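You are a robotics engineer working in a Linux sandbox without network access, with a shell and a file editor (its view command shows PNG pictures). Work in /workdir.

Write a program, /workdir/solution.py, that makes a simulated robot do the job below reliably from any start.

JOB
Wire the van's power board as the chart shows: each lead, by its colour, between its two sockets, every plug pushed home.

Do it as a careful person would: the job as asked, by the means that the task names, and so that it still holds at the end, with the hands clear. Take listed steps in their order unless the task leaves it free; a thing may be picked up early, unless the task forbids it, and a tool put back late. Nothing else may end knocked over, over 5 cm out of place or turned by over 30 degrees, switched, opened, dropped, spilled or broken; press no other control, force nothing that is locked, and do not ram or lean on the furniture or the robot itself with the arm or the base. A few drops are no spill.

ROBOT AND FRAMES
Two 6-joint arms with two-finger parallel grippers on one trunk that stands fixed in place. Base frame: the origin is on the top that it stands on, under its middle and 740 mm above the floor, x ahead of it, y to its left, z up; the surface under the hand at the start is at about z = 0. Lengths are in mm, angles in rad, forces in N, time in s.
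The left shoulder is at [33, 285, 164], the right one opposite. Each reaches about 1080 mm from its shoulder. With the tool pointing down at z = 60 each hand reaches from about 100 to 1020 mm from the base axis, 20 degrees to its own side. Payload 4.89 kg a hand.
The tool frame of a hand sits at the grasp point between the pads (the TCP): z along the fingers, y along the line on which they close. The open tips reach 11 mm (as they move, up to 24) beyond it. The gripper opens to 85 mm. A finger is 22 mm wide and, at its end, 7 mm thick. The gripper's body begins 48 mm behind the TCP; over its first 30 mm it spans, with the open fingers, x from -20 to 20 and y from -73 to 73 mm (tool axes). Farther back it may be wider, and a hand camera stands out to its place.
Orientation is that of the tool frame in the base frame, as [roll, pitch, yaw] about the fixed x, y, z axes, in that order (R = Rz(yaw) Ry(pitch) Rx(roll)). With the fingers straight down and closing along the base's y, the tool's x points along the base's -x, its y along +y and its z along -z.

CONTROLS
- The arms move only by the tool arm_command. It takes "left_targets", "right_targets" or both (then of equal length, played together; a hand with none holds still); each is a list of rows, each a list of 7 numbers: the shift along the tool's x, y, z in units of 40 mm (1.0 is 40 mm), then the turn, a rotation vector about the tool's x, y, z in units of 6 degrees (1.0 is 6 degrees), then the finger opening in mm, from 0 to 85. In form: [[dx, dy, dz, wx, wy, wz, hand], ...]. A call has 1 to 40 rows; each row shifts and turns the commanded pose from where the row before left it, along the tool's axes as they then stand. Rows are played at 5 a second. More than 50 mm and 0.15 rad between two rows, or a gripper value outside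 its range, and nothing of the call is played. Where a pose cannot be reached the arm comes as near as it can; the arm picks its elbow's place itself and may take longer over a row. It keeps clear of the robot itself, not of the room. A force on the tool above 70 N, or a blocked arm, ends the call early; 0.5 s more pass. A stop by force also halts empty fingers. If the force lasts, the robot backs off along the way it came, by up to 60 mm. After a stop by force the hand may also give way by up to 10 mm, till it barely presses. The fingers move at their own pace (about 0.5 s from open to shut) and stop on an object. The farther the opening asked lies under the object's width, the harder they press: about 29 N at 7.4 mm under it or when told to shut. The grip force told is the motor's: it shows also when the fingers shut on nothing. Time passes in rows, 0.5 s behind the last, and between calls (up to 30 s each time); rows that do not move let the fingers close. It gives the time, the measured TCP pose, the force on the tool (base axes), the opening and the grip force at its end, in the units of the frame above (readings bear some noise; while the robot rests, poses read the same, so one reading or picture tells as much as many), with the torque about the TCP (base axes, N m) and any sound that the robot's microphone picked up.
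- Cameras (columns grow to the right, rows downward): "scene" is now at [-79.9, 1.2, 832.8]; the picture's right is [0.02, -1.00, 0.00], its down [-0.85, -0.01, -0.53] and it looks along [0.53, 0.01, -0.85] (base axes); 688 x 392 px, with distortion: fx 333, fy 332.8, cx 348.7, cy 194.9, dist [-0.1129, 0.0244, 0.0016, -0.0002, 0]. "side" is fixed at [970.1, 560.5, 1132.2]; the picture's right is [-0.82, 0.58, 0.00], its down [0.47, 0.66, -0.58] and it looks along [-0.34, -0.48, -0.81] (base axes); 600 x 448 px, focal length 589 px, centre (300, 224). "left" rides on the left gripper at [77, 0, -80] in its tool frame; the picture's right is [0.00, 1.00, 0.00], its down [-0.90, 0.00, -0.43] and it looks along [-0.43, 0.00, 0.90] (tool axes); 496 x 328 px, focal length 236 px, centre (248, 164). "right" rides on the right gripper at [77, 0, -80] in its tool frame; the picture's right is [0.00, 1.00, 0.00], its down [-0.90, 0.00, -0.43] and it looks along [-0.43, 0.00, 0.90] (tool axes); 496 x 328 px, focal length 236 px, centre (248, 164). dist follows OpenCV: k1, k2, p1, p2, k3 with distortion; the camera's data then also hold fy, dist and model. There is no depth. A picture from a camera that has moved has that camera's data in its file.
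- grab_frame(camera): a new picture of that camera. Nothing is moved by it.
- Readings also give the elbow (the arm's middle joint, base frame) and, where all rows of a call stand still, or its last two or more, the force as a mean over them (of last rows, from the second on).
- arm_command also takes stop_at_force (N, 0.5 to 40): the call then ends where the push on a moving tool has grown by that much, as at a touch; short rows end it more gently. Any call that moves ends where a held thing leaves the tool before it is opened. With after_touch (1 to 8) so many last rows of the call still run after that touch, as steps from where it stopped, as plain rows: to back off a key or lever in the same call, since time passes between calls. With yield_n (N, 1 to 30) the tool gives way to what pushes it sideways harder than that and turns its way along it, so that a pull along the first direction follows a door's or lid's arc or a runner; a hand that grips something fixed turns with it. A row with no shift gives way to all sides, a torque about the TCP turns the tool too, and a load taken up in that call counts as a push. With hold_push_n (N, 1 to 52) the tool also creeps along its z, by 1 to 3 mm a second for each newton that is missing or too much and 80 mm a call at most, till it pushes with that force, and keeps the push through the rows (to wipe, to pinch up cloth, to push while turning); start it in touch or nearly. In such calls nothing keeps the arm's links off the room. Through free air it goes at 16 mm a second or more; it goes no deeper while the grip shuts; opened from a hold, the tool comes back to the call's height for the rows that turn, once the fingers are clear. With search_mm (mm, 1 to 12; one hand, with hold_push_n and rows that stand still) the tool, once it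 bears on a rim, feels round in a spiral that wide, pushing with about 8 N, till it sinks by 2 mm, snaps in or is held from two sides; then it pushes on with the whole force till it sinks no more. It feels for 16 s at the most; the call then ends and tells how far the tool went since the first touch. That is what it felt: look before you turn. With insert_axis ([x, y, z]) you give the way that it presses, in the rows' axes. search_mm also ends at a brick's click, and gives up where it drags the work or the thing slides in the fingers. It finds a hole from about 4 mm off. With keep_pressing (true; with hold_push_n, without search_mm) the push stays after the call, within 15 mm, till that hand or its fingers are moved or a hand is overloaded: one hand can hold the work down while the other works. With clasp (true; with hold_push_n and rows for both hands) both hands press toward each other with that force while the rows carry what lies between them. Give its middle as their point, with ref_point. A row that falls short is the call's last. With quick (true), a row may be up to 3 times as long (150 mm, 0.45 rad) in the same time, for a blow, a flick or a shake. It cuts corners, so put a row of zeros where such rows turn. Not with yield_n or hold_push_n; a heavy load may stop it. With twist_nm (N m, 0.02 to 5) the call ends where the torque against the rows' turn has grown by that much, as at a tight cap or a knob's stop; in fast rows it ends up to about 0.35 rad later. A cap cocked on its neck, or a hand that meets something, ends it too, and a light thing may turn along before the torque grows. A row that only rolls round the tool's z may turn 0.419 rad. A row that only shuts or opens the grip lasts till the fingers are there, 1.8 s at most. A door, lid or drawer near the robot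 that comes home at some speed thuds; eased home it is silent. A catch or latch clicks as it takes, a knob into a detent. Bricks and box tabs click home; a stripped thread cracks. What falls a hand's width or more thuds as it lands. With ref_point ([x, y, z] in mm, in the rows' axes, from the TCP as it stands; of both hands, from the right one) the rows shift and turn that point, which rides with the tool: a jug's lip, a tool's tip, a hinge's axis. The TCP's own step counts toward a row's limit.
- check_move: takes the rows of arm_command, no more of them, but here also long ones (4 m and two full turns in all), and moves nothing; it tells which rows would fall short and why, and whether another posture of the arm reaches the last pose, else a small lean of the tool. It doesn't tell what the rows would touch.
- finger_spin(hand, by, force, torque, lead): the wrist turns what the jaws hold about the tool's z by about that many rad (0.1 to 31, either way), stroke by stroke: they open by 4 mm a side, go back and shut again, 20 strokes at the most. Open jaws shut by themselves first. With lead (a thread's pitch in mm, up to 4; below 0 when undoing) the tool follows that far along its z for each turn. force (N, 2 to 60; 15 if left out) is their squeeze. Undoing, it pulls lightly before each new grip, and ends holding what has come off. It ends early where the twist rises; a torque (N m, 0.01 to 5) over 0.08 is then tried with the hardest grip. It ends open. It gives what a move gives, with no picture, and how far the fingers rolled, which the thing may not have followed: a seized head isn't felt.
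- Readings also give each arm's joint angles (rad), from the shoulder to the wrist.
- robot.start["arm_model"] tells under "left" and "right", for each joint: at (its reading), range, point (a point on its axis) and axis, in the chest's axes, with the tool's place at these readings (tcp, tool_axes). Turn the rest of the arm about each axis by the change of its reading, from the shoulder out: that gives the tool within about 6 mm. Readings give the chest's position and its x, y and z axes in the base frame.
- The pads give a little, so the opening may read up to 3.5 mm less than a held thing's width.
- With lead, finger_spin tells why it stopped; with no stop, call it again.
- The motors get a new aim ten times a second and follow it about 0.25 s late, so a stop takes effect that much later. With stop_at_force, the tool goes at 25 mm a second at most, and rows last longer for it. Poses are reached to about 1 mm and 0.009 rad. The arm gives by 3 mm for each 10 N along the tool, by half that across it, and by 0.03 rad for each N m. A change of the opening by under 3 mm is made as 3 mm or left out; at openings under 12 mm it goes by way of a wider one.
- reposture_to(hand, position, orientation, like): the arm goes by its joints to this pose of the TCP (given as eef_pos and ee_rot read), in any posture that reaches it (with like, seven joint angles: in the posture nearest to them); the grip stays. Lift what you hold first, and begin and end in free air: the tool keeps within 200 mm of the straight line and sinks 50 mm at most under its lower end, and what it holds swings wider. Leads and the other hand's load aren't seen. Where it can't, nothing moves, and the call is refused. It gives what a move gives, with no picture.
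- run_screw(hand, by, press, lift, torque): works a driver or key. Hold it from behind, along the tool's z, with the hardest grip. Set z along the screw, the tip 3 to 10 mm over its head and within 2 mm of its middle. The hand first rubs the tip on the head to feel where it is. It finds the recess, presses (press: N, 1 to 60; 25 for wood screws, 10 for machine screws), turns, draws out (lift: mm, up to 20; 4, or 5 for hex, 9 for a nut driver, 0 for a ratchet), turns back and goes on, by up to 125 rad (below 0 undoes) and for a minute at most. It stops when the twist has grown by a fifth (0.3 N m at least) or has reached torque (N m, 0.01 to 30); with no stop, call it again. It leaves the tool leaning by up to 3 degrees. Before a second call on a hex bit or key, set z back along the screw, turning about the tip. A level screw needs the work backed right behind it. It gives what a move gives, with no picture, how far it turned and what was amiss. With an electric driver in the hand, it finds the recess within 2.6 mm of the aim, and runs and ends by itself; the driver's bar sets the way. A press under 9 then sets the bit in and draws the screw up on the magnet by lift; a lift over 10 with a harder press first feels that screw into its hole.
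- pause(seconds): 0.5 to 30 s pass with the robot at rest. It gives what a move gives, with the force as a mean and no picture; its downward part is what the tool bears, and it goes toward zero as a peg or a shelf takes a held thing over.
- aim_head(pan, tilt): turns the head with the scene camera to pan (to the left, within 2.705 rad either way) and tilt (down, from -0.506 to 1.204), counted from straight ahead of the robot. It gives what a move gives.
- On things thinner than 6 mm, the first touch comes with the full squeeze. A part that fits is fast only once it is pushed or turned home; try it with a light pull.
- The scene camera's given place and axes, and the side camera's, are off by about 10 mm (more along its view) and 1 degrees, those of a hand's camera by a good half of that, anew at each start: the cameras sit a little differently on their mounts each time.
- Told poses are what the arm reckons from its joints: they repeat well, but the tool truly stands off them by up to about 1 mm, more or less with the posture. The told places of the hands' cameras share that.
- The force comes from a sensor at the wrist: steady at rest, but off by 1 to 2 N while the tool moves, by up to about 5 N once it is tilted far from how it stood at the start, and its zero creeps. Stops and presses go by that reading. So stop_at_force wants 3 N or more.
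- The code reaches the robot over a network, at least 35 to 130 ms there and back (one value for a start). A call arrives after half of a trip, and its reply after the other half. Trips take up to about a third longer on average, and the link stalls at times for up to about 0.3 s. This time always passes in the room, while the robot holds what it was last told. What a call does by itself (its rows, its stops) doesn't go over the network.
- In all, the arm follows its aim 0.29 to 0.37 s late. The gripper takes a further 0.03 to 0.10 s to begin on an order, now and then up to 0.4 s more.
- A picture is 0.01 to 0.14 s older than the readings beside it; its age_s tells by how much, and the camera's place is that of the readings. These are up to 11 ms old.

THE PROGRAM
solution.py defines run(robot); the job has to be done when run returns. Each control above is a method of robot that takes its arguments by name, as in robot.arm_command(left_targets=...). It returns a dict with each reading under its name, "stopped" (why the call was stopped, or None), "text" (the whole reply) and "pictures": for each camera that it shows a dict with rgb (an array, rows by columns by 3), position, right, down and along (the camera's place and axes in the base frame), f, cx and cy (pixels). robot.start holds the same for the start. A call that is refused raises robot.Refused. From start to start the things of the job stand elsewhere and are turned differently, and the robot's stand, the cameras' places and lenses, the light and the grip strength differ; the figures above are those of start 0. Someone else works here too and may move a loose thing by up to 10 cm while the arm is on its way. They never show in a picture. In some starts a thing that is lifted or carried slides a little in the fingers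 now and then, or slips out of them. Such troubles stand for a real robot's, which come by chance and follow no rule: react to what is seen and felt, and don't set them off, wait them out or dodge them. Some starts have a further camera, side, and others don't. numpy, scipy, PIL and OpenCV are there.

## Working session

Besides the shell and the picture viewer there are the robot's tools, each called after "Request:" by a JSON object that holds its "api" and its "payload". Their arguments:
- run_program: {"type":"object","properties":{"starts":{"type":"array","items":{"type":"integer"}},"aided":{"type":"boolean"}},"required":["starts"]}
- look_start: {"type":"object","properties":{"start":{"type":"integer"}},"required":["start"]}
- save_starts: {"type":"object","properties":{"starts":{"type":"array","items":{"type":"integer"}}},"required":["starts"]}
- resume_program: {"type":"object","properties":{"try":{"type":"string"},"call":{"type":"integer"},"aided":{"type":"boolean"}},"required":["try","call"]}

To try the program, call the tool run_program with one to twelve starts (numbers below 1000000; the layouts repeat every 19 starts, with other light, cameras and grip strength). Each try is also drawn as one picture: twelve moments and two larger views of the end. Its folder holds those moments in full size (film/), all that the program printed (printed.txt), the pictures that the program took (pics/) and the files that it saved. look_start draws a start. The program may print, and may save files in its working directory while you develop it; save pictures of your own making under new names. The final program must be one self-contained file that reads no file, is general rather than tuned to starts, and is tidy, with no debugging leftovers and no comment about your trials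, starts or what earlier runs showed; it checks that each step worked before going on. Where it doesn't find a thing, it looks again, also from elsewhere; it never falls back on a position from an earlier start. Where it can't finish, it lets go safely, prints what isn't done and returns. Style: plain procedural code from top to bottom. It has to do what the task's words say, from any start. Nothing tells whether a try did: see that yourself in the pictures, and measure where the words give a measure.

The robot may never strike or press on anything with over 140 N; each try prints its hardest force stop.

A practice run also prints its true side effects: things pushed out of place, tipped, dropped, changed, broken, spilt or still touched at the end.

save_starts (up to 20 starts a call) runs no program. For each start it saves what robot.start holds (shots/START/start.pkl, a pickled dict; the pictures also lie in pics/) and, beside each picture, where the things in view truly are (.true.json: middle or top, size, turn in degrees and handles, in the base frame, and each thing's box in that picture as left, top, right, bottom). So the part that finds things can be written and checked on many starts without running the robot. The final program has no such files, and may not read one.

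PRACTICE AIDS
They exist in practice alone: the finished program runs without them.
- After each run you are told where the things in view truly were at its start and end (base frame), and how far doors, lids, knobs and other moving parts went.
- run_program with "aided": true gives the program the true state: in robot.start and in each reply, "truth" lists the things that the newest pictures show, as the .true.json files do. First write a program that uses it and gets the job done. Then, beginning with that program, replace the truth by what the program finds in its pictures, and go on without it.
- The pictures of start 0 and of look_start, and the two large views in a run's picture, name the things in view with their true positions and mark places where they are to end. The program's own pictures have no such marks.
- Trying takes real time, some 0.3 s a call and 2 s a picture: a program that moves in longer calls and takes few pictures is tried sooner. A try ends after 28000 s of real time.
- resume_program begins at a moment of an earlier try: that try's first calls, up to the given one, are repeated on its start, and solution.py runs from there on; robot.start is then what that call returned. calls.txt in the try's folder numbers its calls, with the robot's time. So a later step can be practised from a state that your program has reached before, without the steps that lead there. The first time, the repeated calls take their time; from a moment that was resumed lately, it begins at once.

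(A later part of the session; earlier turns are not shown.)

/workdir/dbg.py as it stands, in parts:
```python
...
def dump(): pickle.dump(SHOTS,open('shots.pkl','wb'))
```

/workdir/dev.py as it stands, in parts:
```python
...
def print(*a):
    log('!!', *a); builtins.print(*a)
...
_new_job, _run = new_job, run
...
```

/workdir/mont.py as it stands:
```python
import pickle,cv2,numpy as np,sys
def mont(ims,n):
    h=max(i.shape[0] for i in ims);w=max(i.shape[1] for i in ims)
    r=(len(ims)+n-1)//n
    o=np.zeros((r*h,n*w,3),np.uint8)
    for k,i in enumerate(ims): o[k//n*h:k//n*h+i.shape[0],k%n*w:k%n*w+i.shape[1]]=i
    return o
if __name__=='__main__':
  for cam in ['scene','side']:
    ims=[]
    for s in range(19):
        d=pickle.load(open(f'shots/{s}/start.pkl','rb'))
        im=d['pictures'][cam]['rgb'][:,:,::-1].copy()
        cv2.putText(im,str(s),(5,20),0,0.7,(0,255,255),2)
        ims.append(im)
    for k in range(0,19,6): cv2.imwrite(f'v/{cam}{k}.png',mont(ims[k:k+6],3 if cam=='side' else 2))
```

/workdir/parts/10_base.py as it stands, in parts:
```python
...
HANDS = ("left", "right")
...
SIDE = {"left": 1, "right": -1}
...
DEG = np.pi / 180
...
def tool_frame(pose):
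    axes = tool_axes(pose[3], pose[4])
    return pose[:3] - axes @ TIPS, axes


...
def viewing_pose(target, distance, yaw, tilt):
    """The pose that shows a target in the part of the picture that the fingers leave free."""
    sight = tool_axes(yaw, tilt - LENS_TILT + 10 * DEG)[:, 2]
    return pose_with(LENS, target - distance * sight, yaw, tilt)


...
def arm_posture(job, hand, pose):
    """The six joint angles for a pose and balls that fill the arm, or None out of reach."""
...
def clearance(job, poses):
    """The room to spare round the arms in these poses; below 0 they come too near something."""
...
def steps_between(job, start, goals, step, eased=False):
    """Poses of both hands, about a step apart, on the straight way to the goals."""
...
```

```bash
cd /workdir && cat parts/20_board.py parts/30_chart.py parts/40_plugs.py
```

```text
# ---------------------------------------------------------------- pictures

def view_of(picture, mount):
    """A picture with its camera's place, corrected by how the camera sits on its mount."""
    axes = np.column_stack([picture["right"], picture["down"], picture["along"]])
    return SimpleNamespace(
        picture=picture, rgb=picture["rgb"], f=picture["f"],
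        centre=np.array([picture["cx"], picture["cy"]]) - 0.5,
        position=picture["position"] + axes @ mount[:3],
        axes=axes @ Rotation.from_rotvec(mount[3:]).as_matrix())


def look(job, hand):
    picture = job.robot.grab_frame(camera=hand)["pictures"][hand]
    return view_of({**picture, "rgb": np.float32(picture["rgb"] * job.balance[hand])}, job.mount[hand])


def look_from(job, hand, poses):
    """A view from the first of the poses that the hand can get to, or None."""
    for pose in poses:
        if find_way(job, {hand: pose}):
            travel(job, {hand: pose})
            return look(job, hand)
    return None


def project(view, points):
    local = (points - view.position) @ view.axes
    return local[..., :2] / np.maximum(local[..., 2:], 1) * view.f + view.centre


def sample(image, pixels):
    """The image's values at a two-dimensional array of pixel places."""
    return cv2.remap(image, np.clip(pixels, -9, 9999).astype(np.float32), None, cv2.INTER_LINEAR)


def level_grid(middle, half_x, half_y, step):
    xs, ys = (np.arange(-half, half + step / 2, step) for half in (half_x, half_y))
    return middle + np.stack(np.meshgrid(xs, ys, [0.0], indexing="ij"), -1)[:, :, 0]


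def peak(scores):
    return np.unravel_index(np.argmax(scores), scores.shape)


# ---------------------------------------------------------------- the board

def ring_scores(view, middle, half_x, half_y, step):
    """How much each place of a level grid looks like a socket's two rings."""
    radius = np.linalg.norm(level_grid(0, 10, 10, step), axis=2)
    blur = max(0.7, 0.8 * np.linalg.norm(middle - view.position) / view.f)
    rings = sum(np.exp(-((radius - r) / blur) ** 2) for r in RING_RADII).astype(np.float32)
    grid = level_grid(middle, half_x + 10, half_y + 10, step)
    flat = sample(view.rgb.min(axis=2).astype(np.float32), project(view, grid))
    rings -= rings.mean()
    variance = cv2.blur(flat ** 2, rings.shape) - cv2.blur(flat, rings.shape) ** 2
    scores = cv2.filter2D(flat, -1, rings / (rings.std() * rings.size)) / np.sqrt(variance + 30)
    rim = len(rings) // 2
    return scores[rim:-rim, rim:-rim]


def board_in(view):
    """The rough (x, y, z, yaw) of the board from the pattern of its sockets, or None."""
    low = np.array([s for s in SOCKETS.values() if s[2] < 50], float)
    middle = np.array([500.0, 0.0, low[:, 2].mean()])
    scores = cv2.dilate(ring_scores(view, middle, 400, 600, 1.0), np.ones((5, 5)))
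    scores = cv2.GaussianBlur(np.maximum(scores, 0) ** 2, (0, 0), 1)[::2, ::2]
    places = level_grid(middle * (1, 1, 0), 400, 600, 2.0)
    best, board = 0.2, None
    for yaw in np.arange(-60, 60, 1.5) * DEG:
        shifts = np.rint((low @ turned(yaw).T)[:, :2] / 2).astype(int)
        total = sum(np.roll(scores, -shift, axis=(0, 1)) for shift in shifts) / len(low)
        if total.max() > best:
            best, board = total.max(), np.r_[places[peak(total)], yaw]
    return board


def rings_in(job, view, reach):
    """The sockets that show within reach of where they should be, as (name, pixel)."""
    step, slack = 0.25, 12
    places = {name: on_board(job, socket) for name, socket in SOCKETS.items()}
    scores = {name: ring_scores(view, place, reach, reach, step) for name, place in places.items()}
    together = sum(np.maximum(s, 0) ** 3 for s in scores.values())
    row, column = peak(cv2.GaussianBlur(together, (0, 0), 4))
    window = np.s_[max(row - slack, 0):row + slack, max(column - slack, 0):column + slack]
    offsets = level_grid(0, reach, reach, step)[window]
    return [(name, project(view, places[name] + offsets[peak(s[window])]))
            for name, s in scores.items() if s[window].max() > 0.55]


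def fit_board_and_mounts(job, pictures):
    """Fit the board's place and both cameras' mounts to the sockets in (hand, picture) pairs.

    Each picture gets a small shift of its own, for the arm's error in that posture.
    """
    def misfit(values, seen):
        job.board, job.mount = values[:4], dict(zip(HANDS, values[4:16].reshape(2, 6)))
        errors = [values[2:3] / 5, values[4:16] / np.tile([40, 40, 60, 0.07, 0.07, 0.07], 2), values[16:] / 5]
        for (hand, picture), rings, shift in zip(pictures, seen, values[16:].reshape(-1, 3)):
            if rings:
                places = on_board(job, [SOCKETS[name] for name, _ in rings]) + shift
                pixels = project(view_of(picture, job.mount[hand]), places)
                errors.append((pixels - [pixel for _, pixel in rings]).ravel())
        return np.concatenate(errors)

    for reach in (30, 10, 4):
        seen = [rings_in(job, view_of(p, job.mount[hand]), reach) for hand, p in pictures]
        guess = np.r_[job.board, job.mount["left"], job.mount["right"], np.zeros(3 * len(pictures))]
        fit = least_squares(misfit, guess, args=(seen,), loss="soft_l1", f_scale=0.5, x_scale="jac")
        errors = misfit(fit.x, seen)
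    good = [hand for (hand, _), rings in zip(pictures, seen) if len(rings) >= 6]
    return all(good.count(hand) >= 3 for hand in HANDS) and np.median(np.abs(errors)) < 0.4


def balance_colours(job, pictures):
    """Take out each camera's colour cast, going by the grey table beside the board."""
    table = on_board(job, np.vstack([level_grid(np.array([0, y, 0]), 150, 30, 5.0) for y in (-215, 215)]))
    for hand in HANDS:
        views = [view_of(picture, job.mount[hand]) for h, picture in pictures if h == hand]
        greys = np.vstack([sample(view.rgb, project(view, table)) for view in views])
        grey = np.median(greys[greys.min(axis=2) > 50], axis=0)
        job.balance[hand] = np.clip(grey.mean() / grey, 0.8, 1.25)


# ---------------------------------------------------------------- the chart

def on_chart(chart, board_points):
    """Where the chart's plan shows points of the board."""
    x, y = board_points[..., 0], board_points[..., 1]
    on_sheet = PLAN_MIDDLE + PLAN_SCALE * np.stack([y, -x, 0 * x], -1)
    return np.r_[chart[:2], 0] + on_sheet @ chart_axes(chart).T


def chart_in(view):
    """The (x, y, yaw) of the chart's foot from the pale boxes of its plan, or None."""
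    plan = level_grid(np.array([5.0, 0.0, 0.0]), 168, 178, 11.0).reshape(-1, 3)
    inside = [box_distance(plan, (x0, y0, 0), (x1, y1, 0)) == 0
              for x0, x1, y0, y1, _ in [PLATE, *MODULES]]
    pale = (~inside[0] | np.any(inside[1:], axis=0)).astype(float)
    paleness = np.clip(view.rgb[..., 2] / (view.rgb[..., 0] + 30), 0.2, 0.9)
    chart = np.array([280.0, 0.0, 0.0])
    for spread, counts, blur in (((90, 250, 0.3), (16, 84, 13), 2.5),
                                 ((16, 10, 0.08), (17, 11, 17), 1.0)):
        image, best = cv2.GaussianBlur(paleness, (0, 0), blur), -1.0
        xs, ys, yaws = (np.linspace(c - s, c + s, n) for c, s, n in zip(chart, spread, counts))
        for x, yaw in itertools.product(xs, yaws):
            points = on_chart(np.array([x, 0, yaw]), plan) + ys[:, None, None] * level(np.pi / 2)
            values = sample(image, project(view, points))
            match = values @ (pale - pale.mean()) / (values.std(axis=1) + 1e-3)
            if match.max() > best:
                best, chart = match.max(), np.array([x, ys[match.argmax()], yaw])
    return chart if best > 0.45 * pale.std() * pale.size else None


def wiring_in(view, chart):
    """The two sockets of each colour from the dots on the chart's plan, or None."""
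    rgb = cv2.GaussianBlur(view.rgb, (0, 0), 0.8)
    boxes = np.vstack([level_grid(np.array([x0 + x1, y0 + y1, 0]) / 2, 24, 30, 6.0)
                       for x0, x1, y0, y1, _ in MODULES])
    paper = np.median(sample(rgb, project(view, on_chart(chart, boxes))), axis=(0, 1))
    dots = np.array(list(SOCKETS.values())) + level_grid(0, 10, 10, 2.0).reshape(-1, 1, 3)
    inks = cv2.cvtColor(sample(rgb, project(view, on_chart(chart, dots))) / paper, cv2.COLOR_RGB2HSV)
    hue, saturation, _ = inks[np.argmax(inks[..., 1].sum(axis=1))].T
    misfit = np.repeat([np.abs(wrap((middle - hue) * DEG)) + (saturation < 0.2)
                        for middle, _ in HUES.values()] + [1.5 * saturation], 2, axis=0)
    ends, sockets = linear_sum_assignment(misfit)
    pairs = np.array(list(SOCKETS))[sockets].reshape(-1, 2).tolist()
    return dict(zip(COLOURS, pairs)) if misfit[ends, sockets].max() < 25 * DEG else None


def find_board(job):
    for hand, y in itertools.product(HANDS, (20, 150)):
        travel(job, {h: rest_pose(job, h) for h in HANDS})
        target = np.array([490, SIDE[hand] * y, 40])
        view = look_from(job, hand, [viewing_pose(target, 380, np.pi, 15 * DEG)])
        job.board = board_in(view) if view else None
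        if job.board is not None:
            return [(hand, view.picture)]
    raise Trouble("the board was not found")


def read_chart(job):
    for distance, hand in itertools.product((400, 360), HANDS):
        travel(job, {OTHER[hand]: rest_pose(job, OTHER[hand])})
        target = np.array([210, job.chart[1], 130])
        view = look_from(job, hand, [viewing_pose(target, distance, np.pi + SIDE[hand] * turn * DEG,
                                                  55 * DEG) for turn in (15, 25, 35)])
        chart = chart_in(view) if view else None
        if chart is not None:
            job.chart, job.wiring = chart, wiring_in(view, chart)
            if job.wiring:
                job.chart_doubt = 0.0
                return
    raise Trouble("the chart could not be read")


def survey(job):
    """Find the board, calibrate both hand cameras on it and read the chart."""
    pictures = find_board(job)
    for distance in (270, 230, 300):
        for hand in HANDS:
            travel(job, {OTHER[hand]: rest_pose(job, OTHER[hand])})
            target = on_board(job, (0, 0, 40))
            for turn, tilts in ((90, (45, 35, 25)), (0, (5, -5)), (-90, (-15, -5))):
                view = look_from(job, hand, [
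                    viewing_pose(target, distance, np.pi + SIDE[hand] * turn * DEG, tilt * DEG)
                    for tilt in tilts])
                pictures += [(hand, view.picture)] if view else []
        if fit_board_and_mounts(job, pictures):
            balance_colours(job, pictures)
            return read_chart(job)
    raise Trouble("the sockets could not be measured")


# ---------------------------------------------------------------- finding plugs

def tint_map(rgb, colour):
    """How well each pixel agrees with a lead's colour, which light makes paler and yellower: 0 to 1."""
    hue, saturation, value = cv2.split(cv2.cvtColor(cv2.GaussianBlur(rgb, (0, 0), 0.6), cv2.COLOR_RGB2HSV))
    if colour == "white":
        return np.clip((0.4 - saturation) / 0.15, 0, 1) * np.clip((value - 15) / 30, 0, 1)
    middle, width = HUES[colour]
    off = np.abs((hue - 0.09 * (value - 150) - middle + 180) % 360 - 180)
    least = np.interp(value, (130, 240), (0.45 if middle < 90 else 0.3, 0.13))
    return np.float32(np.clip(4 - 3.5 * off / width, 0, 1) * np.clip((saturation - least) / 0.15, 0, 1)
                      * np.clip((value - 8) / 16, 0, 1))


def plug_outline(view, centres, axes, grow):
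    """Pixels round the outlines of plugs, grown by so many pixels."""
    flank = [(along, PLUG_RADIUS, 0) for along in np.linspace(-12, 12, 7)]
    sleeve = [(-20, 3.7, 0), (-23, 3.1, 0), (-28, 1.8, 0)]
    front = [(BODY_HALF, 6.2, angle) for angle in (0.7, 1.05, 1.4)]
    back = [(-BODY_HALF, 6.2, -angle) for angle in (0.45, 0.65)]
    along, radius, angle = np.array(flank + sleeve + front + back).T
    sight = centres - view.position
    grow = (grow * (sight @ view.axes[:, 2]) / view.f)[:, None]
    along = along + grow * np.sign(angle)
    radius = np.maximum(radius + grow * (angle == 0), 0)
    across = unit(np.cross(axes, sight))
    bulge = np.cross(across, axes) * -np.sign(np.sum(axes * sight, axis=1))[:, None]
    spine = (centres[:, None] + along[..., None] * axes[:, None]
             + (radius * np.sin(angle))[..., None] * bulge[:, None])
    half = (radius * np.cos(angle))[..., None] * across[:, None]
    return project(view, np.concatenate([spine + half, spine - half], axis=1))


def plug_layers(views, colour):
    """For each view an image of two colour channels, brightness and the lead's tint."""
    layers = []
    for view in views:
        red, green, blue = cv2.split(np.log(cv2.GaussianBlur(view.rgb + np.float32(25), (0, 0), 0.6)))
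        layers.append(np.dstack([red - green, green - blue, (red + green + blue) / 3,
                                 tint_map(view.rgb, colour)]))
    return layers


def plug_scores(views, layers, centres, axes, reach):
    """For each view and plug: how much of its outline is an edge with the right colour inside."""
    scores = []
    for view, layer in zip(views, layers):
        core, inner, outer = (sample(layer, plug_outline(view, centres, axes, grow))
                              for grow in (-reach - 1, -reach, reach))
        edge = np.linalg.norm((inner - outer)[..., :3], axis=2)
        uneven = np.linalg.norm(core[..., :2] - core[..., :2].mean(axis=1, keepdims=True), axis=2)
        right = core[..., 3] / (1 + uneven ** 2)
        scores.append(np.mean(right * edge / (edge + 0.2), axis=1))
    return np.array(scores)


def refine_plug(views, layers, centre, axis, freedom):
    """Fit a plug's outline by a shrinking random search, within the span of the rows of freedom."""
    random = np.random.default_rng(0)
    for size in np.geomspace(2.5, 0.25, 12):
        noise = random.normal(size=(2, 200, len(freedom))) @ freedom
        centres, axes = centre + size * noise[0], unit(axis + 0.06 * size * noise[1])
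        scores = plug_scores(views, layers, centres, axes, np.clip(size, 0.9, 2.0))
        best = np.argsort(scores.sum(axis=0))[-12:]
        centre, axis = centres[best].mean(axis=0), unit(axes[best].mean(axis=0))
    scores = plug_scores(views, layers, centre[None], axis[None], 1.3)[:, 0]
    return SimpleNamespace(centre=centre, axis=axis, scores=scores, score=scores.mean())


def tinted(views, layers, places):
    """Those of the places that have the lead's colour in all views."""
    for view, layer in zip(views, layers):
        pixels = project(view, places).T[::-1]
        places = places[ndimage.map_coordinates(cv2.blur(layer[..., 3], (5, 5)), pixels, order=1) > 0.5]
    return places


def search_plugs(views, layers, centres, axes, freedom, count):
    """Up to count plugs near the given centres and axes, the best first."""
    if not len(centres):
        return []
    scores = np.hstack([
        [plug_scores(views, layers, part, np.tile(axis, (len(part), 1)), 2.0).sum(axis=0) for axis in axes]
        for part in np.array_split(centres, len(centres) // 2000 + 1)])
    plugs = []
    while len(plugs) < count and scores.max() > 0:
        which, where = peak(scores)
        plugs.append(refine_plug(views, layers, centres[where], axes[which], freedom))
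        scores[:, np.linalg.norm(centres - centres[where], axis=1) < 13] = 0
    return sorted(plugs, key=lambda plug: -plug.score)


def bright_spots(view):
    """Pixels of things as narrow as a plug that are paler than what lies round them."""
    grey = cv2.GaussianBlur(view.rgb.min(axis=2).astype(np.float32), (0, 0), 0.8)
    width = int(24 * view.f / view.position[2]) | 1
    round_about = cv2.morphologyEx(grey, cv2.MORPH_OPEN, np.ones((width, width)))
    return grey > 1.06 * round_about + 10


def on_open_table(job, view, places):
    """Those of the places that are on the table, with no finger, board or chart before them."""
    aside, down = (project(view, places) - view.centre).T
    places = places[(box_distance(np.c_[np.abs(aside), down], *OPEN_FINGERS) > 0)
                    & (places[:, 0] > TABLE_X[0]) & (places[:, 0] < TABLE_X[1])]
    for height in np.r_[0:70:10, 70:view.position[2]:20]:
        sight = view.position - places
        points = places + sight * height / sight[:, 2:]
        places = places[(board_distance(job, points) > PLUG_RADIUS) & (chart_distance(job, points) > 12)]
    return places


def lying_plugs(job, view, colour, middle, reach, least=0.55):
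    """Plugs of a colour that lie flat on the table within reach of a place."""
    centres = level_grid(np.r_[middle[:2], PLUG_RADIUS], reach, reach, 2.5).reshape(-1, 3)
    if colour == "white":
        solid = ndimage.binary_erosion(bright_spots(view), iterations=2)
        centres = centres[ndimage.map_coordinates(solid, project(view, centres).T[::-1], order=0)]
    axes = [level(bearing) for bearing in np.arange(0, 360, 12) * DEG]
    layers = plug_layers([view], colour)
    centres = on_open_table(job, view, tinted([view], layers, centres))
    plugs = search_plugs([view], layers, centres, axes, np.eye(3)[:2], 4)
    return [plug for plug in plugs if plug.score > max(least, plugs[0].score - 0.1)]


def clutter(view, plug):
    """The share of the fingers' room beside a lying plug that leads take up."""
    room = np.vstack([level_grid(np.array([0, side, -3]), 16, 4, 1.0) for side in (-16, 16)])
    pixels = project(view, plug.centre + room @ turned(bearing_of(plug.axis)).T)
    grey = sample(view.rgb.min(axis=2), pixels)
    tints = [sample(tint_map(view.rgb, colour), pixels) for colour in HUES]
    return np.max([grey > 1.2 * np.median(grey) + 10, *tints], axis=0).mean()


def hanging_plug(views, colour, middle, reach=70):
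    """The plug of a colour that all views show hanging at one place near a middle, or None."""
    layer = level_grid(middle, reach, reach, 3.0).reshape(-1, 3)
    centres = np.vstack([layer + height * UP for height in np.arange(-reach / 2, reach, 3.0)])
    layers = plug_layers(views, colour)
    leans = [unit(slope * level(bearing) - UP) for slope, step in ((0, 360), (0.4, 60), (0.9, 36))
             for bearing in np.arange(0, 360, step) * DEG]
    plugs = search_plugs(views, layers, tinted(views, layers, centres), leans, np.eye(3), 3)
    return next((plug for plug in plugs if plug.scores.min() > 0.35), None)


def held_plug(job, hand, views):
    """The plug in a hand, from the views of that hand and of the other one, or None."""
    (tcp, axes), grip = measured_frame(job, hand), job.held[hand]
    layers = plug_layers(views, job.colour)
    side = np.sign((views[1].position - tcp) @ axes[:, 1])
    finger = np.array(list(itertools.product((-13, 13), (6 * side, 16 * side), (-50, 26))))
    hidden = np.zeros(layers[1].shape[:2], np.float32)
    cv2.fillConvexPoly(hidden, cv2.convexHull(np.int32(project(views[1], tcp + finger @ axes.T))), 1)
    may_be_plug = np.maximum(hidden, layers[1][..., 3])
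    layers[1][hidden > 0, 3] = 0
    leans = [axes @ level(grip.angle + lean)[[0, 2, 1]] for lean in np.arange(-36, 37, 6) * DEG]
    plugs = []
    for reach, count in ((3, 1), (15, 3)):
        centres = tcp + (grip.centre + level_grid(0, reach, reach, 1.5).reshape(-1, 3)[:, (0, 2, 1)]) @ axes.T
        plugs += search_plugs(views, layers, centres, leans, (axes * (1, 0.15, 1)).T, count)
    expected = tcp + axes @ grip.centre
    for plug in sorted(plugs, key=lambda plug: 0.005 * np.linalg.norm(plug.centre - expected) - plug.score):
        spine = plug.centre + np.linspace(-BODY_HALF, BODY_HALF, 12)[None, :, None] * plug.axis
        gripped = np.sum(box_distance((spine - tcp) @ axes, (-11, -2.5, -14), (11, 2.5, TIPS[2])) == 0) > 1
        if gripped and plug.score > 0.2 and sample(may_be_plug, project(views[1], spine)).mean() > 0.7:
            return plug
    return None
```

```bash
cd /workdir && cat load.py dev.py build.sh mkres.py exp_w.py ed.py lg.py; python lg.py runs/039_start218 168 190
```

```text
import glob,pickle,time,json,sys
for f in sorted(glob.glob('/workdir/parts/*.py')): exec(open(f).read())
np.set_printoptions(suppress=True,precision=2,linewidth=200)
from mont import mont
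def J(s): return new_job(SimpleNamespace(start=pickle.load(open(f'/workdir/shots/{s%19}/start.pkl','rb'))))
import os
_NEW=pickle.load(open('/workdir/newcal.pkl','rb'))
def shots(d):
    S=pickle.load(open(d+'/shots.pkl','rb'))
    if d in _NEW:
        job=SimpleNamespace(board=_NEW[d][0],mount=_NEW[d][1],balance={})
        balance_colours(job,[(s['cam'],s['pic']) for s in S if s['tag'].endswith(' survey')][:-1])
        for s in S[7:]:
            s['job'].update(vars(job));s['pic']['rgb']=np.float32(s['pic']['rgb']*job.balance[s['cam']])
    return S
AUG=os.environ.get('AUG','')
_shots=shots
def shots(d):
    S=_shots(d);r=np.random.default_rng(0)
    for s in S[7:]:
        x=np.float32(s['pic']['rgb'])
        if AUG=='hi': x=np.minimum(x*min(1.4,200/np.median(S[9]['pic']['rgb']) if s is S[7] else G),255) if 0 else x
        if s is S[7]: G=np.median(S[9]['pic']['rgb'])
        if AUG=='hi': x=np.minimum(x*min(1.25,195/G)+8,255)
        if AUG=='lo': x=np.maximum(cv2.GaussianBlur(x,(0,0),.9)*max(.7,80/G)+r.normal(0,2.5,x.shape),0)
        s['pic']['rgb']=np.float32(x)
    return S



# ================= DEV =================
import pickle, time, traceback, builtins
np.set_printoptions(suppress=True, precision=1, linewidth=200)
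SHOTS = []; LOG = open('log.txt', 'w'); T0 = time.time(); NC = [0]; JOB = [None]
def log(*a):
    j = JOB[0]
    builtins.print(f"[c{NC[0]} t{j.reading['time'] if j else 0:.0f}]", *a, file=LOG, flush=True)
def print(*a):
    log('!!', *a); builtins.print(*a)
def state(job): return pickle.loads(pickle.dumps({k: v for k, v in vars(job).items() if k not in ('robot', 'reading', 'overviews')}))
STATES = {}
class Spy:
    def __init__(s, r): s.r = r; s.start = r.start; s.Refused = r.Refused
    def __getattr__(s, n):
        def f(**k):
            job = JOB[0]
            if job and NC[0] in STATES:
                old = STATES[NC[0]]; STATES[NC[0]] = {**state(job), **{q: old[q] for q in ('pose', 'aim', 'opening')}}
            r = getattr(s.r, n)(**k); NC[0] += 1
            if job: STATES[NC[0]] = state(job)
            if n == 'grab_frame':
                c = k['camera']
                SHOTS.append(dict(tag=f'{job.colour} ' + '>'.join(STACK[-1:]), cam=c, pic=r['pictures'][c], truth=r.get('truth'), call=NC[0], job=state(job),
                                  last={k: v for k, v in job.reading.items() if k not in ('pictures', 'text', 'truth')}))
                for h, g in job.held.items():
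                    tcp, ax = measured_frame(job, h)
                    for t in r.get('truth') or []:
                        if t['name'] == job.colour + ' plug' and np.linalg.norm(t['centre'] - tcp) < 50:
                            e = (t['centre'] - tcp) @ ax - g.centre
                            if np.linalg.norm(e) > 2.5 or STACK[-1:] == ['measure_grip'] and c == h: log('   true-believed grip', h, e, 'tilt', t.get('tilt'), 'shot', len(SHOTS) - 1)
            else:
                for l in r['text'].splitlines():
                    if l.startswith('heard') or 'out of reach' in l: log('  ', l[:150])
                if r['stopped'] and k.get('stop_at_force') != 4: log('   STOP', r['stopped'][:80], [f.name for f in traceback.extract_stack()[-6:-3]])
            return r
        return f
STACK = []
def spy(name):
    g = globals()[name]
    def f(job, *a, **k):
        STACK.append(name)
        if name not in ('start_plug', 'find_lead', 'measure_grip', 'grasp', 'sweep_socket'): log(name, job.colour, *[x for x in a if isinstance(x, str)], 'shot', len(SHOTS))
        if name == 'grasp': e0 = measured_frame(job, a[0])[0] - job.aim[a[0]][0]
        try: return g(job, *a, **k)
        finally:
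            STACK.pop()
            if name == 'grasp': log('   grasp', a[0], 'width', job.reading[a[0] + '_gripper_width'], job.reading[a[0] + '_gripper_force'], 'at', a[1][:3], a[1][3:] / DEG, 'err', e0, measured_frame(job, a[0])[0] - job.aim[a[0]][0])
    globals()[name] = f
for n_ in 'survey pick_up take_free_plug let_hang plug_in grasp measure_grip start_plug press_on_shoulder pull_out find_lead survey_table unplug lay_down sweep_socket check_board'.split():
    if n_ in globals(): spy(n_)
_feel, _move, _press, _touch_down, _start_plug, _shoulder = feel, move, press, touch_down, start_plug, press_on_shoulder
D = SimpleNamespace(name=None, touch=0, zero=0)
def feel(job, hand, shift):
    f = _feel(job, hand, shift); who = traceback.extract_stack()[-2].name
    if not np.any(shift) and who != 'ease_off' and D.who != (who, D.n): D.zero = f; D.who = (who, D.n)
    elif who == 'press': log('push', np.r_[0, 0, measured_frame(job, hand)[0][2] - D.touch], f - D.zero)
    elif who in ('press_on_shoulder', 'pull_out'):
        n = min(SOCKETS, key=lambda n: np.linalg.norm(offset_from(job, hand, TIPS, n)[:2]))
        log('push', offset_from(job, hand, TIPS, n) - (0, 0, 38 if who[1] == 'r' else 14.5), f - D.zero)
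    elif who == 'ease_off' and job.before_snap: log('   gain %.1f' % (job.before_snap[hand + '_eef_pos'][2] - measured_frame(job, hand)[0][2]))
    return f
D.who = None; D.n = 0
def move(job, *a, **k):
    if traceback.extract_stack()[-2].name == 'plug_in': look(job, *a[0])
    return _move(job, *a, **k)
def touch_down(job, hand, name, yaw):
    D.hs = []; h, felt = _touch_down(job, hand, name, yaw); D.name, D.touch = name, tool_frame(h)[0][2] - 2
    log('   touch', ','.join('%.1f' % x for x in D.hs), 'CABLE' * bool(felt)); return h, felt
_touch = touch
def touch(job, *a):
    D.hs.append(_touch(job, *a)); return D.hs[-1]
def press(job, hand, limit):
    D.n += 1; r = _press(job, hand, limit)
    log('  ', 'in' if r else 'out', offset_from(job, hand, grip_point(job.held[hand], PIN_TIP), D.name), 'w', job.reading[hand + '_gripper_width']); return r
def start_plug(job, *a):
    d = _start_plug(job, *a); log('   depth %.1f' % (D.touch - measured_frame(job, a[0])[0][2]), d); return d
def press_on_shoulder(job, *a):
    d = _shoulder(job, *a); log('   S', d); return d
_plan_pick = plan_pick
def plan_pick(job, plugs):
    log('   plugs', *[f'{p.centre[:2]} s{p.score:.2f} c{p.clutter:.2f}' for p in plugs]); return _plan_pick(job, plugs)
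_hanging_plug = hanging_plug
def hanging_plug(views, colour, middle, reach=70):
    p = _hanging_plug(views, colour, middle, reach)
    if p: log('   hangs', p.centre - middle, p.axis[:2] / DEG, p.scores * 100)
    return p
_new_job, _run = new_job, run
def new_job(robot):
    JOB[0] = _new_job(robot); return JOB[0]
def run(robot):
    try: _run(Spy(robot))
    except Exception: log(traceback.format_exc()); builtins.print(traceback.format_exc()[-200:])
    finally:
        log('END real', int(time.time() - T0))
        pickle.dump(SHOTS, open('shots.pkl', 'wb')); pickle.dump(STATES, open('states.pkl', 'wb'))
#!/bin/sh
cd /workdir
if [ "$1" = final ]; then cat parts/*.py > solution.py; else cat parts/*.py dev.py $1 > solution.py; fi
python -m py_compile solution.py
# usage: mkres.py RUN CALL [RUN CALL ...] expfile  -> solution.py that restores the job and calls exp(job)
import sys,pickle,base64,os
A=sys.argv[1:-1];ST=[(int(n),pickle.load(open(f'runs/{r}/states.pkl','rb'))[int(n)]) for r,n in zip(A[::2],A[1::2])]
open('/tmp/res.py','w').write(f'''
import base64
def _run(robot):
    job=new_job(robot); ST=pickle.loads(base64.b64decode({base64.b64encode(pickle.dumps(ST))!r}))
    n,st=min(ST,key=lambda s:sum(np.linalg.norm(s[1]['pose'][h][:3]-job.pose[h][:3]) for h in HANDS))
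    vars(job).update(st); NC[0]=n
    exp(job)
'''+open(sys.argv[-1]).read())
os.system('./build.sh /tmp/res.py')
def exp(job):
    wire_lead(job, job.colour)
import re,glob
def _f(k): return glob.glob(f'/workdir/parts/{k}*.py')[0] if isinstance(k,int) else k
def sub(f,a,b):
    f=_f(f); s=open(f).read(); assert s.count(a)==1,(f,a,s.count(a)); open(f,'w').write(s.replace(a,b))
def fn(f,name,new):
    f=_f(f); s=open(f).read(); m=re.search(r'^def '+name+r'\(.*?(?=^def |^# -----|\Z)',s,re.S|re.M); assert m,name
    open(f,'w').write(s[:m.start()]+(new.strip('\n')+'\n\n\n' if new else '')+s[m.end():])
import sys,re
L=open(sys.argv[1]+'/log.txt').read().splitlines()
a,b=(int(sys.argv[2]),int(sys.argv[3])) if len(sys.argv)>2 else (0,9999)
out=[];cur=None
for l in L:
    m=re.match(r'\[c(\d+) t(\d+)\] (.*)',l)
    if not m or not a<=int(m[1])<=b: continue
    t=m[3].strip()
    if t.startswith('push'):
        v=[float(x) for x in re.findall(r'-?\d+\.?\d*',t)]
        if cur is None: cur=len(out); out.append('    push')
        out[cur]+=f' {-v[2]:.1f}/{v[5]:.0f}'; last=v
    elif t.startswith('heard') and cur is not None: out[cur]+=' '+t[7:]
    else:
        if cur is not None: out[cur]+=f' lat {last[0]},{last[1]} Flat {last[3]},{last[4]}'
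        cur=None
        if 'measure_grip' in t or 'STOP stopped in row 5' in t: continue
        out.append(f'c{m[1]} '+re.sub(r'\s+',' ',t)[:140])
print('\n'.join(out))
    push 9.5/10 9.6/14 lat 0.0,0.0 Flat -0.5,0.1
c170 gain 2.5
c170 in [ 0.8 0.6 -9. ] w 13.6
c170 depth 9.5 home
c174 pick_up yellow shot 34
c176 STOP stopped in row 26 (left hand): the arm was blocked (arm near the robot's body); ['look_from', 'travel', 'move']
c176 !! yellow lead: stopped in row 26 (left hand): the arm was blocked (arm near the robot's body); the commanded pose is now the measured one
c177 pick_up yellow shot 34
c178 left hand out of reach, approached as far as the arm can: row 4 (row 4: the arm would meet the robot's body; short by 32.0 mm and 0.0 rad)
c178 !! yellow lead: the arm fell short
c179 pick_up yellow shot 34
c180 left hand out of reach, approached as far as the arm can: row 4 (row 4: the arm would meet the robot's body; short by 31.0 mm and 0.0 rad)
c180 !! yellow lead: the arm fell short
c181 pick_up yellow shot 34
c182 left hand out of reach, approached as far as the arm can: row 4 (row 4: the arm would meet the robot's body; short by 31.0 mm and 0.0 rad)
c182 !! yellow lead: the arm fell short
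c183 pick_up yellow shot 34
c184 left hand out of reach, approached as far as the arm can: row 4 (row 4: the arm would meet the robot's body; short by 31.0 mm and 0.0 rad)
c184 !! yellow lead: the arm fell short
c185 pick_up yellow shot 34
c186 left hand out of reach, approached as far as the arm can: row 4 (row 4: the arm would meet the robot's body; short by 32.0 mm and 0.0 rad)
c186 !! yellow lead: the arm fell short
c187 pick_up orange shot 34
c190 plugs [ 595.7 -176.6] s0.66 c0.00 [ 638.9 -181.4] s0.64 c0.00
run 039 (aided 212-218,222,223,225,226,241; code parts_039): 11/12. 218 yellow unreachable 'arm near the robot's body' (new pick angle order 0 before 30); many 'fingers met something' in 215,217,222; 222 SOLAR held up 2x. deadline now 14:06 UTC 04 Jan
```

```bash
cd /workdir && cat > t1.py <<'E'
exec(open('load.py').read())
S=pickle.load(open('runs/039_start218/states.pkl','rb'))
for c in (173,174,175,176,177,178,179,180):
    s=S[c]; print(c,[ (h,np.r_[s['pose'][h][:3],s['pose'][h][3:]/DEG]) for h in HANDS])
job=SimpleNamespace(**S[176])
print(job.board, job.chart, job.base)
t=np.array([313,274,7.])
for tilt,turn in itertools.product((15,0,30,-15),(90,60,120,30,0,-45,-90)):
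    p=viewing_pose(t,190,np.pi+turn*DEG,tilt*DEG); a=arm_posture(job,'left',p)
    print(tilt,turn,p[:3],None if a is None else a.joints,round(clearance(job,{'left':p})))
a=arm_posture(job,'left',job.pose['left']);print(a.joints)
print(np.c_[a.centres,a.radii][[0,39,40,43,44,50,55,56,59,60,63]+list(range(64,78))])
E
python t1.py; sed -n 170,180p runs/039_start218/calls.txt | cut -c1-250
```

```text
173 [('left', array([595.03, 162.21,  78.37, 120.  , -29.3 ])), ('right', array([645.47,  47.92, 312.83, 220.  , -30.  ]))]
174 [('left', array([595.03, 162.21, 260.  , 120.  , -29.3 ])), ('right', array([645.47,  47.92, 312.83, 220.  , -30.  ]))]
175 [('left', array([595.03, 162.21, 260.  , 120.  , -29.3 ])), ('right', array([ 499.9, -380. ,  280. ,  180. ,    0. ]))]
176 [('left', array([270.46, 309.37,  76.61, 270.  ,  15.  ])), ('right', array([ 499.9, -380. ,  280. ,  180. ,    0. ]))]
177 [('left', array([270.4 , 309.22, 260.  , 270.4 ,  15.41])), ('right', array([ 499.9, -380. ,  280. ,  180. ,    0. ]))]
178 [('left', array([270.46, 309.37,  76.61, 270.  ,  15.  ])), ('right', array([ 499.9, -380. ,  280. ,  180. ,    0. ]))]
179 [('left', array([270.13, 309.26, 260.  , 270.11,  15.07])), ('right', array([ 499.9, -380. ,  280. ,  180. ,    0. ]))]
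180 [('left', array([270.46, 309.37,  76.61, 270.  ,  15.  ])), ('right', array([ 499.9, -380. ,  280. ,  180. ,    0. ]))]
[488.64  50.01  -0.31   0.  ] [300.   -13.04  -0.06] {'left': array([ 59.9, 420. , 164. ]), 'right': array([  59.9, -420. ,  164. ])}
15 90 [313.   320.13  76.61] [-0.43 -0.58  2.61  1.92  1.33  1.13] 64
15 60 [336.07 313.95  76.61] [-0.29 -0.35  2.49  1.95  1.39  0.74] 68
15 120 [289.93 313.95  76.61] [-0.5  -0.89  2.71  1.84  1.31  1.6 ] 71
15 30 [352.95 297.07  76.61] [-0.13 -0.19  2.37  1.94  1.47  0.38] 76
15 0 [359.13 274.    76.61] [ 0.03 -0.1   2.29  1.93  1.56  0.03] 78
15 -45 [345.62 241.38  76.61] [ 0.26 -0.08  2.28  1.98  1.7  -0.51] 56
15 -90 [313.   227.87  76.61] [ 0.42 -0.17  2.4   2.11  1.81 -1.13] 16
0 90 [313.   300.54  86.18] [-0.06 -0.49  2.56  2.07  1.57  1.51] 74
0 60 [326.27 296.99  86.18] [-0.04 -0.43  2.53  2.1   1.57  1.01] 56
0 120 [299.73 296.99  86.18] [-0.05 -0.53  2.57  2.04  1.57  2.05] 58
0 30 [335.99 287.27  86.18] [-0.   -0.38  2.51  2.13  1.57  0.52] 54
0 0 [339.54 274.    86.18] [ 0.04 -0.35  2.49  2.14  1.57  0.04] 61
0 -45 [331.77 255.23  86.18] [ 0.11 -0.34  2.48  2.14  1.57 -0.68] 53
0 -90 [313.   247.46  86.18] [ 0.15 -0.38  2.51  2.13  1.57 -1.43] 41
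30 90 [313.   336.58  62.3 ] [-0.74 -0.51  2.63  1.76  1.19  0.76] 41
30 60 [344.29 328.19  62.3 ] [-0.46 -0.16  2.42  1.81  1.29  0.53] 51
30 120 [281.71 328.19  62.3 ] None -1000
30 30 [367.19 305.29  62.3 ] [-0.21  0.03  2.23  1.75  1.41  0.28] 57
30 0 [375.58 274.    62.3 ] [0.03 0.14 2.1  1.71 1.56 0.02] 59
30 -45 [357.25 229.75  62.3 ] [ 0.35  0.16  2.08  1.76  1.78 -0.39] 34
30 -90 [313.   211.42  62.3 ] [ 0.61  0.05  2.27  1.99  1.99 -0.89] 6
-15 90 [313.   279.15  90.35] [ 0.27 -0.3   2.46  2.08  1.82  1.85] 48
-15 60 [315.57 278.46  90.35] [ 0.27 -0.38  2.54  2.23  1.82  1.31] 19
-15 120 [310.43 278.46  90.35] [ 0.22 -0.26  2.39  1.96  1.76  2.33] 45
-15 30 [317.46 276.57  90.35] [ 0.2  -0.48  2.63  2.34  1.74  0.71] 0
-15 0 [318.15 274.    90.35] [ 0.06 -0.6   2.69  2.35  1.59  0.06] 38
-15 -45 [316.64 270.36  90.35] [-0.17 -0.68  2.68  2.15  1.36 -0.94] 47
-15 -90 [313.   268.85  90.35] [-0.21 -0.55  2.58  1.97  1.32 -1.79] 75
[-0.48 -0.81  2.67  1.74  1.34  1.08]
[[ 123.41  297.48  164.     43.  ]
 [-149.36  156.09  457.65   43.  ]
 [-143.84  145.43  457.65   64.  ]
 [-212.87  278.6   457.65   64.  ]
 [-209.65  272.39  457.65   44.  ]
 [ -27.71  366.7   396.63   44.  ]
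 [ 123.9   445.29  345.78   44.  ]
 [ 117.92  456.83  345.78   48.  ]
 [ 182.35  332.54  345.78   48.  ]
 [ 164.72  323.4   348.23   48.  ]
 [ 270.46  378.21  333.55   48.  ]
 [ 270.46  316.87  104.62   16.  ]
 [ 240.46  324.64  133.6    18.  ]
 [ 300.46  324.64  133.6    18.  ]
 [ 225.46  331.63  159.68   22.  ]
 [ 315.46  331.63  159.68   22.  ]
 [ 270.46  332.4   162.58   24.  ]
 [ 270.46  346.64  215.7    42.  ]
 [ 270.46  356.99  254.34   44.  ]
 [ 270.46  367.34  292.98   44.  ]
 [ 270.46  378.99  336.44   50.  ]
 [ 258.46  383.19  182.1    16.  ]
 [ 282.46  383.19  182.1    16.  ]
 [ 260.46  263.41  214.19   20.  ]
 [ 280.46  263.41  214.19   20.  ]]
170 333.9 s arm_command
171 335.0 s arm_command
172 335.0 s grab_frame
173 336.5 s arm_command
174 344.4 s arm_command
175 348.3 s arm_command
176 354.6 s arm_command
177 358.7 s arm_command
178 360.6 s arm_command
179 365.8 s arm_command
180 367.7 s arm_command
```

View /workdir/start0/pics/000_side.png

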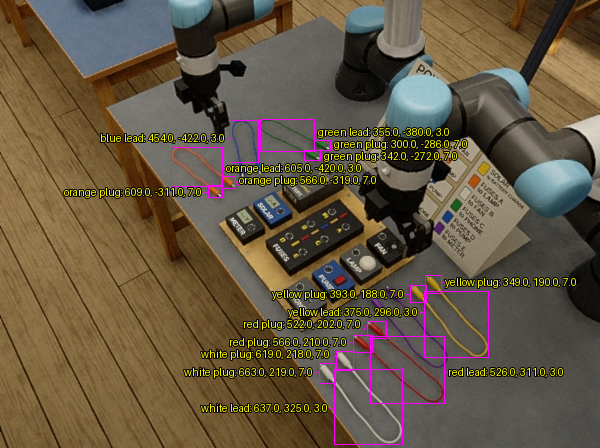

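```bash
cd /workdir && cat > exp_body.py <<'E'
def run(robot):
    job=_new_job(robot); r=np.random.default_rng(1); out=[]
    job.chart=np.array([3000.,0,0])
    n=0
    while n<500:
        hand=HANDS[n%2]
        p=np.r_[r.uniform(200,420),SIDE[hand]*r.uniform(120,520),r.uniform(20,330),np.pi+r.uniform(-2.2,2.2),r.uniform(-.7,1.1)]
        a=arm_posture(job,hand,p)
        if a is None or a.joints[1]>-0.3 or clearance(job,{hand:p})<0: continue
        steps=steps_between(job,job.pose,{hand:p},40)
        if len(steps)>40 or any(clearance(job,s)<0 for s in steps): continue
        rows=[];tcp,axes=job.aim[hand]
        for s in steps:
            aim=tool_frame(s[hand]); turn=Rotation.from_matrix(axes.T@aim[1]).as_rotvec()
            rows.append(np.r_[(aim[0]-tcp)@axes/40,turn/(6*DEG),85].tolist()); tcp,axes=aim
        try: t=robot.check_move(**{hand+'_targets':rows})['text']
        except robot.Refused as e: t='REF '+str(e)
        out.append((hand,[s[hand] for s in steps],t)); n+=1
    pickle.dump(out,open('body.pkl','wb'))
E
./build.sh exp_body.py
```

```text
(no output)
```

Request:
{"api": "run_program", "payload": {"starts": [0]}}

```text
start 0: the program ran to its end; ended at 54 s after 500 calls; force stops 0; side effects: none; picture: runs/040_start0/film.png
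truly, at the start (base frame, mm): red lead middle [526.0, 311.0, 3.0]; red plug middle [566.0, 210.0, 7.0], turned 9.0 degrees; red plug middle [522.0, 202.0, 7.0], turned -169.0 degrees; yellow lead middle [375.0, 296.0, 3.0]; yellow plug middle [393.0, 188.0, 7.0], turned 178.0 degrees; yellow plug middle [349.0, 190.0, 7.0], turned -3.0 degrees; orange lead middle [605.0, -420.0, 3.0]; orange plug middle [609.0, -311.0, 7.0], turned -170.0 degrees; orange plug middle [566.0, -319.0, 7.0], turned 9.0 degrees; white lead middle [637.0, 325.0, 3.0]; white plug middle [663.0, 219.0, 7.0], turned 1.0 degrees; white plug middle [619.0, 218.0, 7.0], turned -176.0 degrees; green lead middle [355.0, -380.0, 3.0]; green plug middle [342.0, -272.0, 7.0], turned 18.0 degrees; green plug middle [300.0, -286.0, 7.0], turned -160.0 degrees; blue lead middle [454.0, -422.0, 3.0]
truly, at the end (base frame, mm): red lead middle [526.0, 311.0, 3.0]; red plug middle [566.0, 210.0, 7.0], turned 9.0 degrees; red plug middle [522.0, 202.0, 7.0], turned -169.0 degrees; yellow lead middle [375.0, 296.0, 3.0]; yellow plug middle [393.0, 188.0, 7.0], turned 178.0 degrees; yellow plug middle [349.0, 190.0, 7.0], turned -3.0 degrees; orange lead middle [605.0, -420.0, 3.0]; orange plug middle [609.0, -311.0, 7.0], turned -170.0 degrees; orange plug middle [566.0, -319.0, 7.0], turned 9.0 degrees; white lead middle [637.0, 325.0, 3.0]; white plug middle [663.0, 219.0, 7.0], turned 1.0 degrees; white plug middle [619.0, 218.0, 7.0], turned -176.0 degrees; green lead middle [355.0, -380.0, 3.0]; green plug middle [342.0, -272.0, 7.0], turned 18.0 degrees; green plug middle [300.0, -286.0, 7.0], turned -160.0 degrees; blue lead middle [454.0, -422.0, 3.0]
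```

```bash
cd /workdir; cat > t1.py <<'E'
exec(open('load.py').read())
import re,collections
O=pickle.load(open('runs/040_start0/body.pkl','rb'))
print(collections.Counter(re.sub(r'[-\d.]+','#',t)[:140] for _,_,t in O).most_common(8))
print([t for _,_,t in O if 'body' in t][0])
E
python t1.py
```

```text
[('every row is in reach', 486), ("right hand would fall short: row # (row #: the arm would meet the robot's body; short by # mm and # rad; no clear posture reaches the last p", 4), ("left hand would fall short: row # (row #: the arm would meet the robot's body; short by # mm and # rad; no clear posture reaches the last po", 3), ("left hand would fall short: row #, # (row #: the arm would meet the robot's body; short by # mm and # rad; no clear posture reaches the last", 3), ("right hand would fall short: row #, # (row #: the arm would meet the robot's body; short by # mm and # rad; no clear posture reaches the las", 2), ("right hand would fall short: row #, #, # (row #: the arm would meet the robot's body; short by # mm and # rad; no clear posture reaches the ", 1), ("left hand would fall short: row #, #, #, # (row #: the arm would meet the robot's body; short by # mm and # rad; no clear posture reaches th", 1)]
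left hand would fall short: row 12 (row 12: the arm would meet the robot's body; short by 33.0 mm and 0.087 rad; no clear posture reaches the last pose from here; it does with the tool turned by [-0.14, 0.209, -0.087] rad about the base axes)
```

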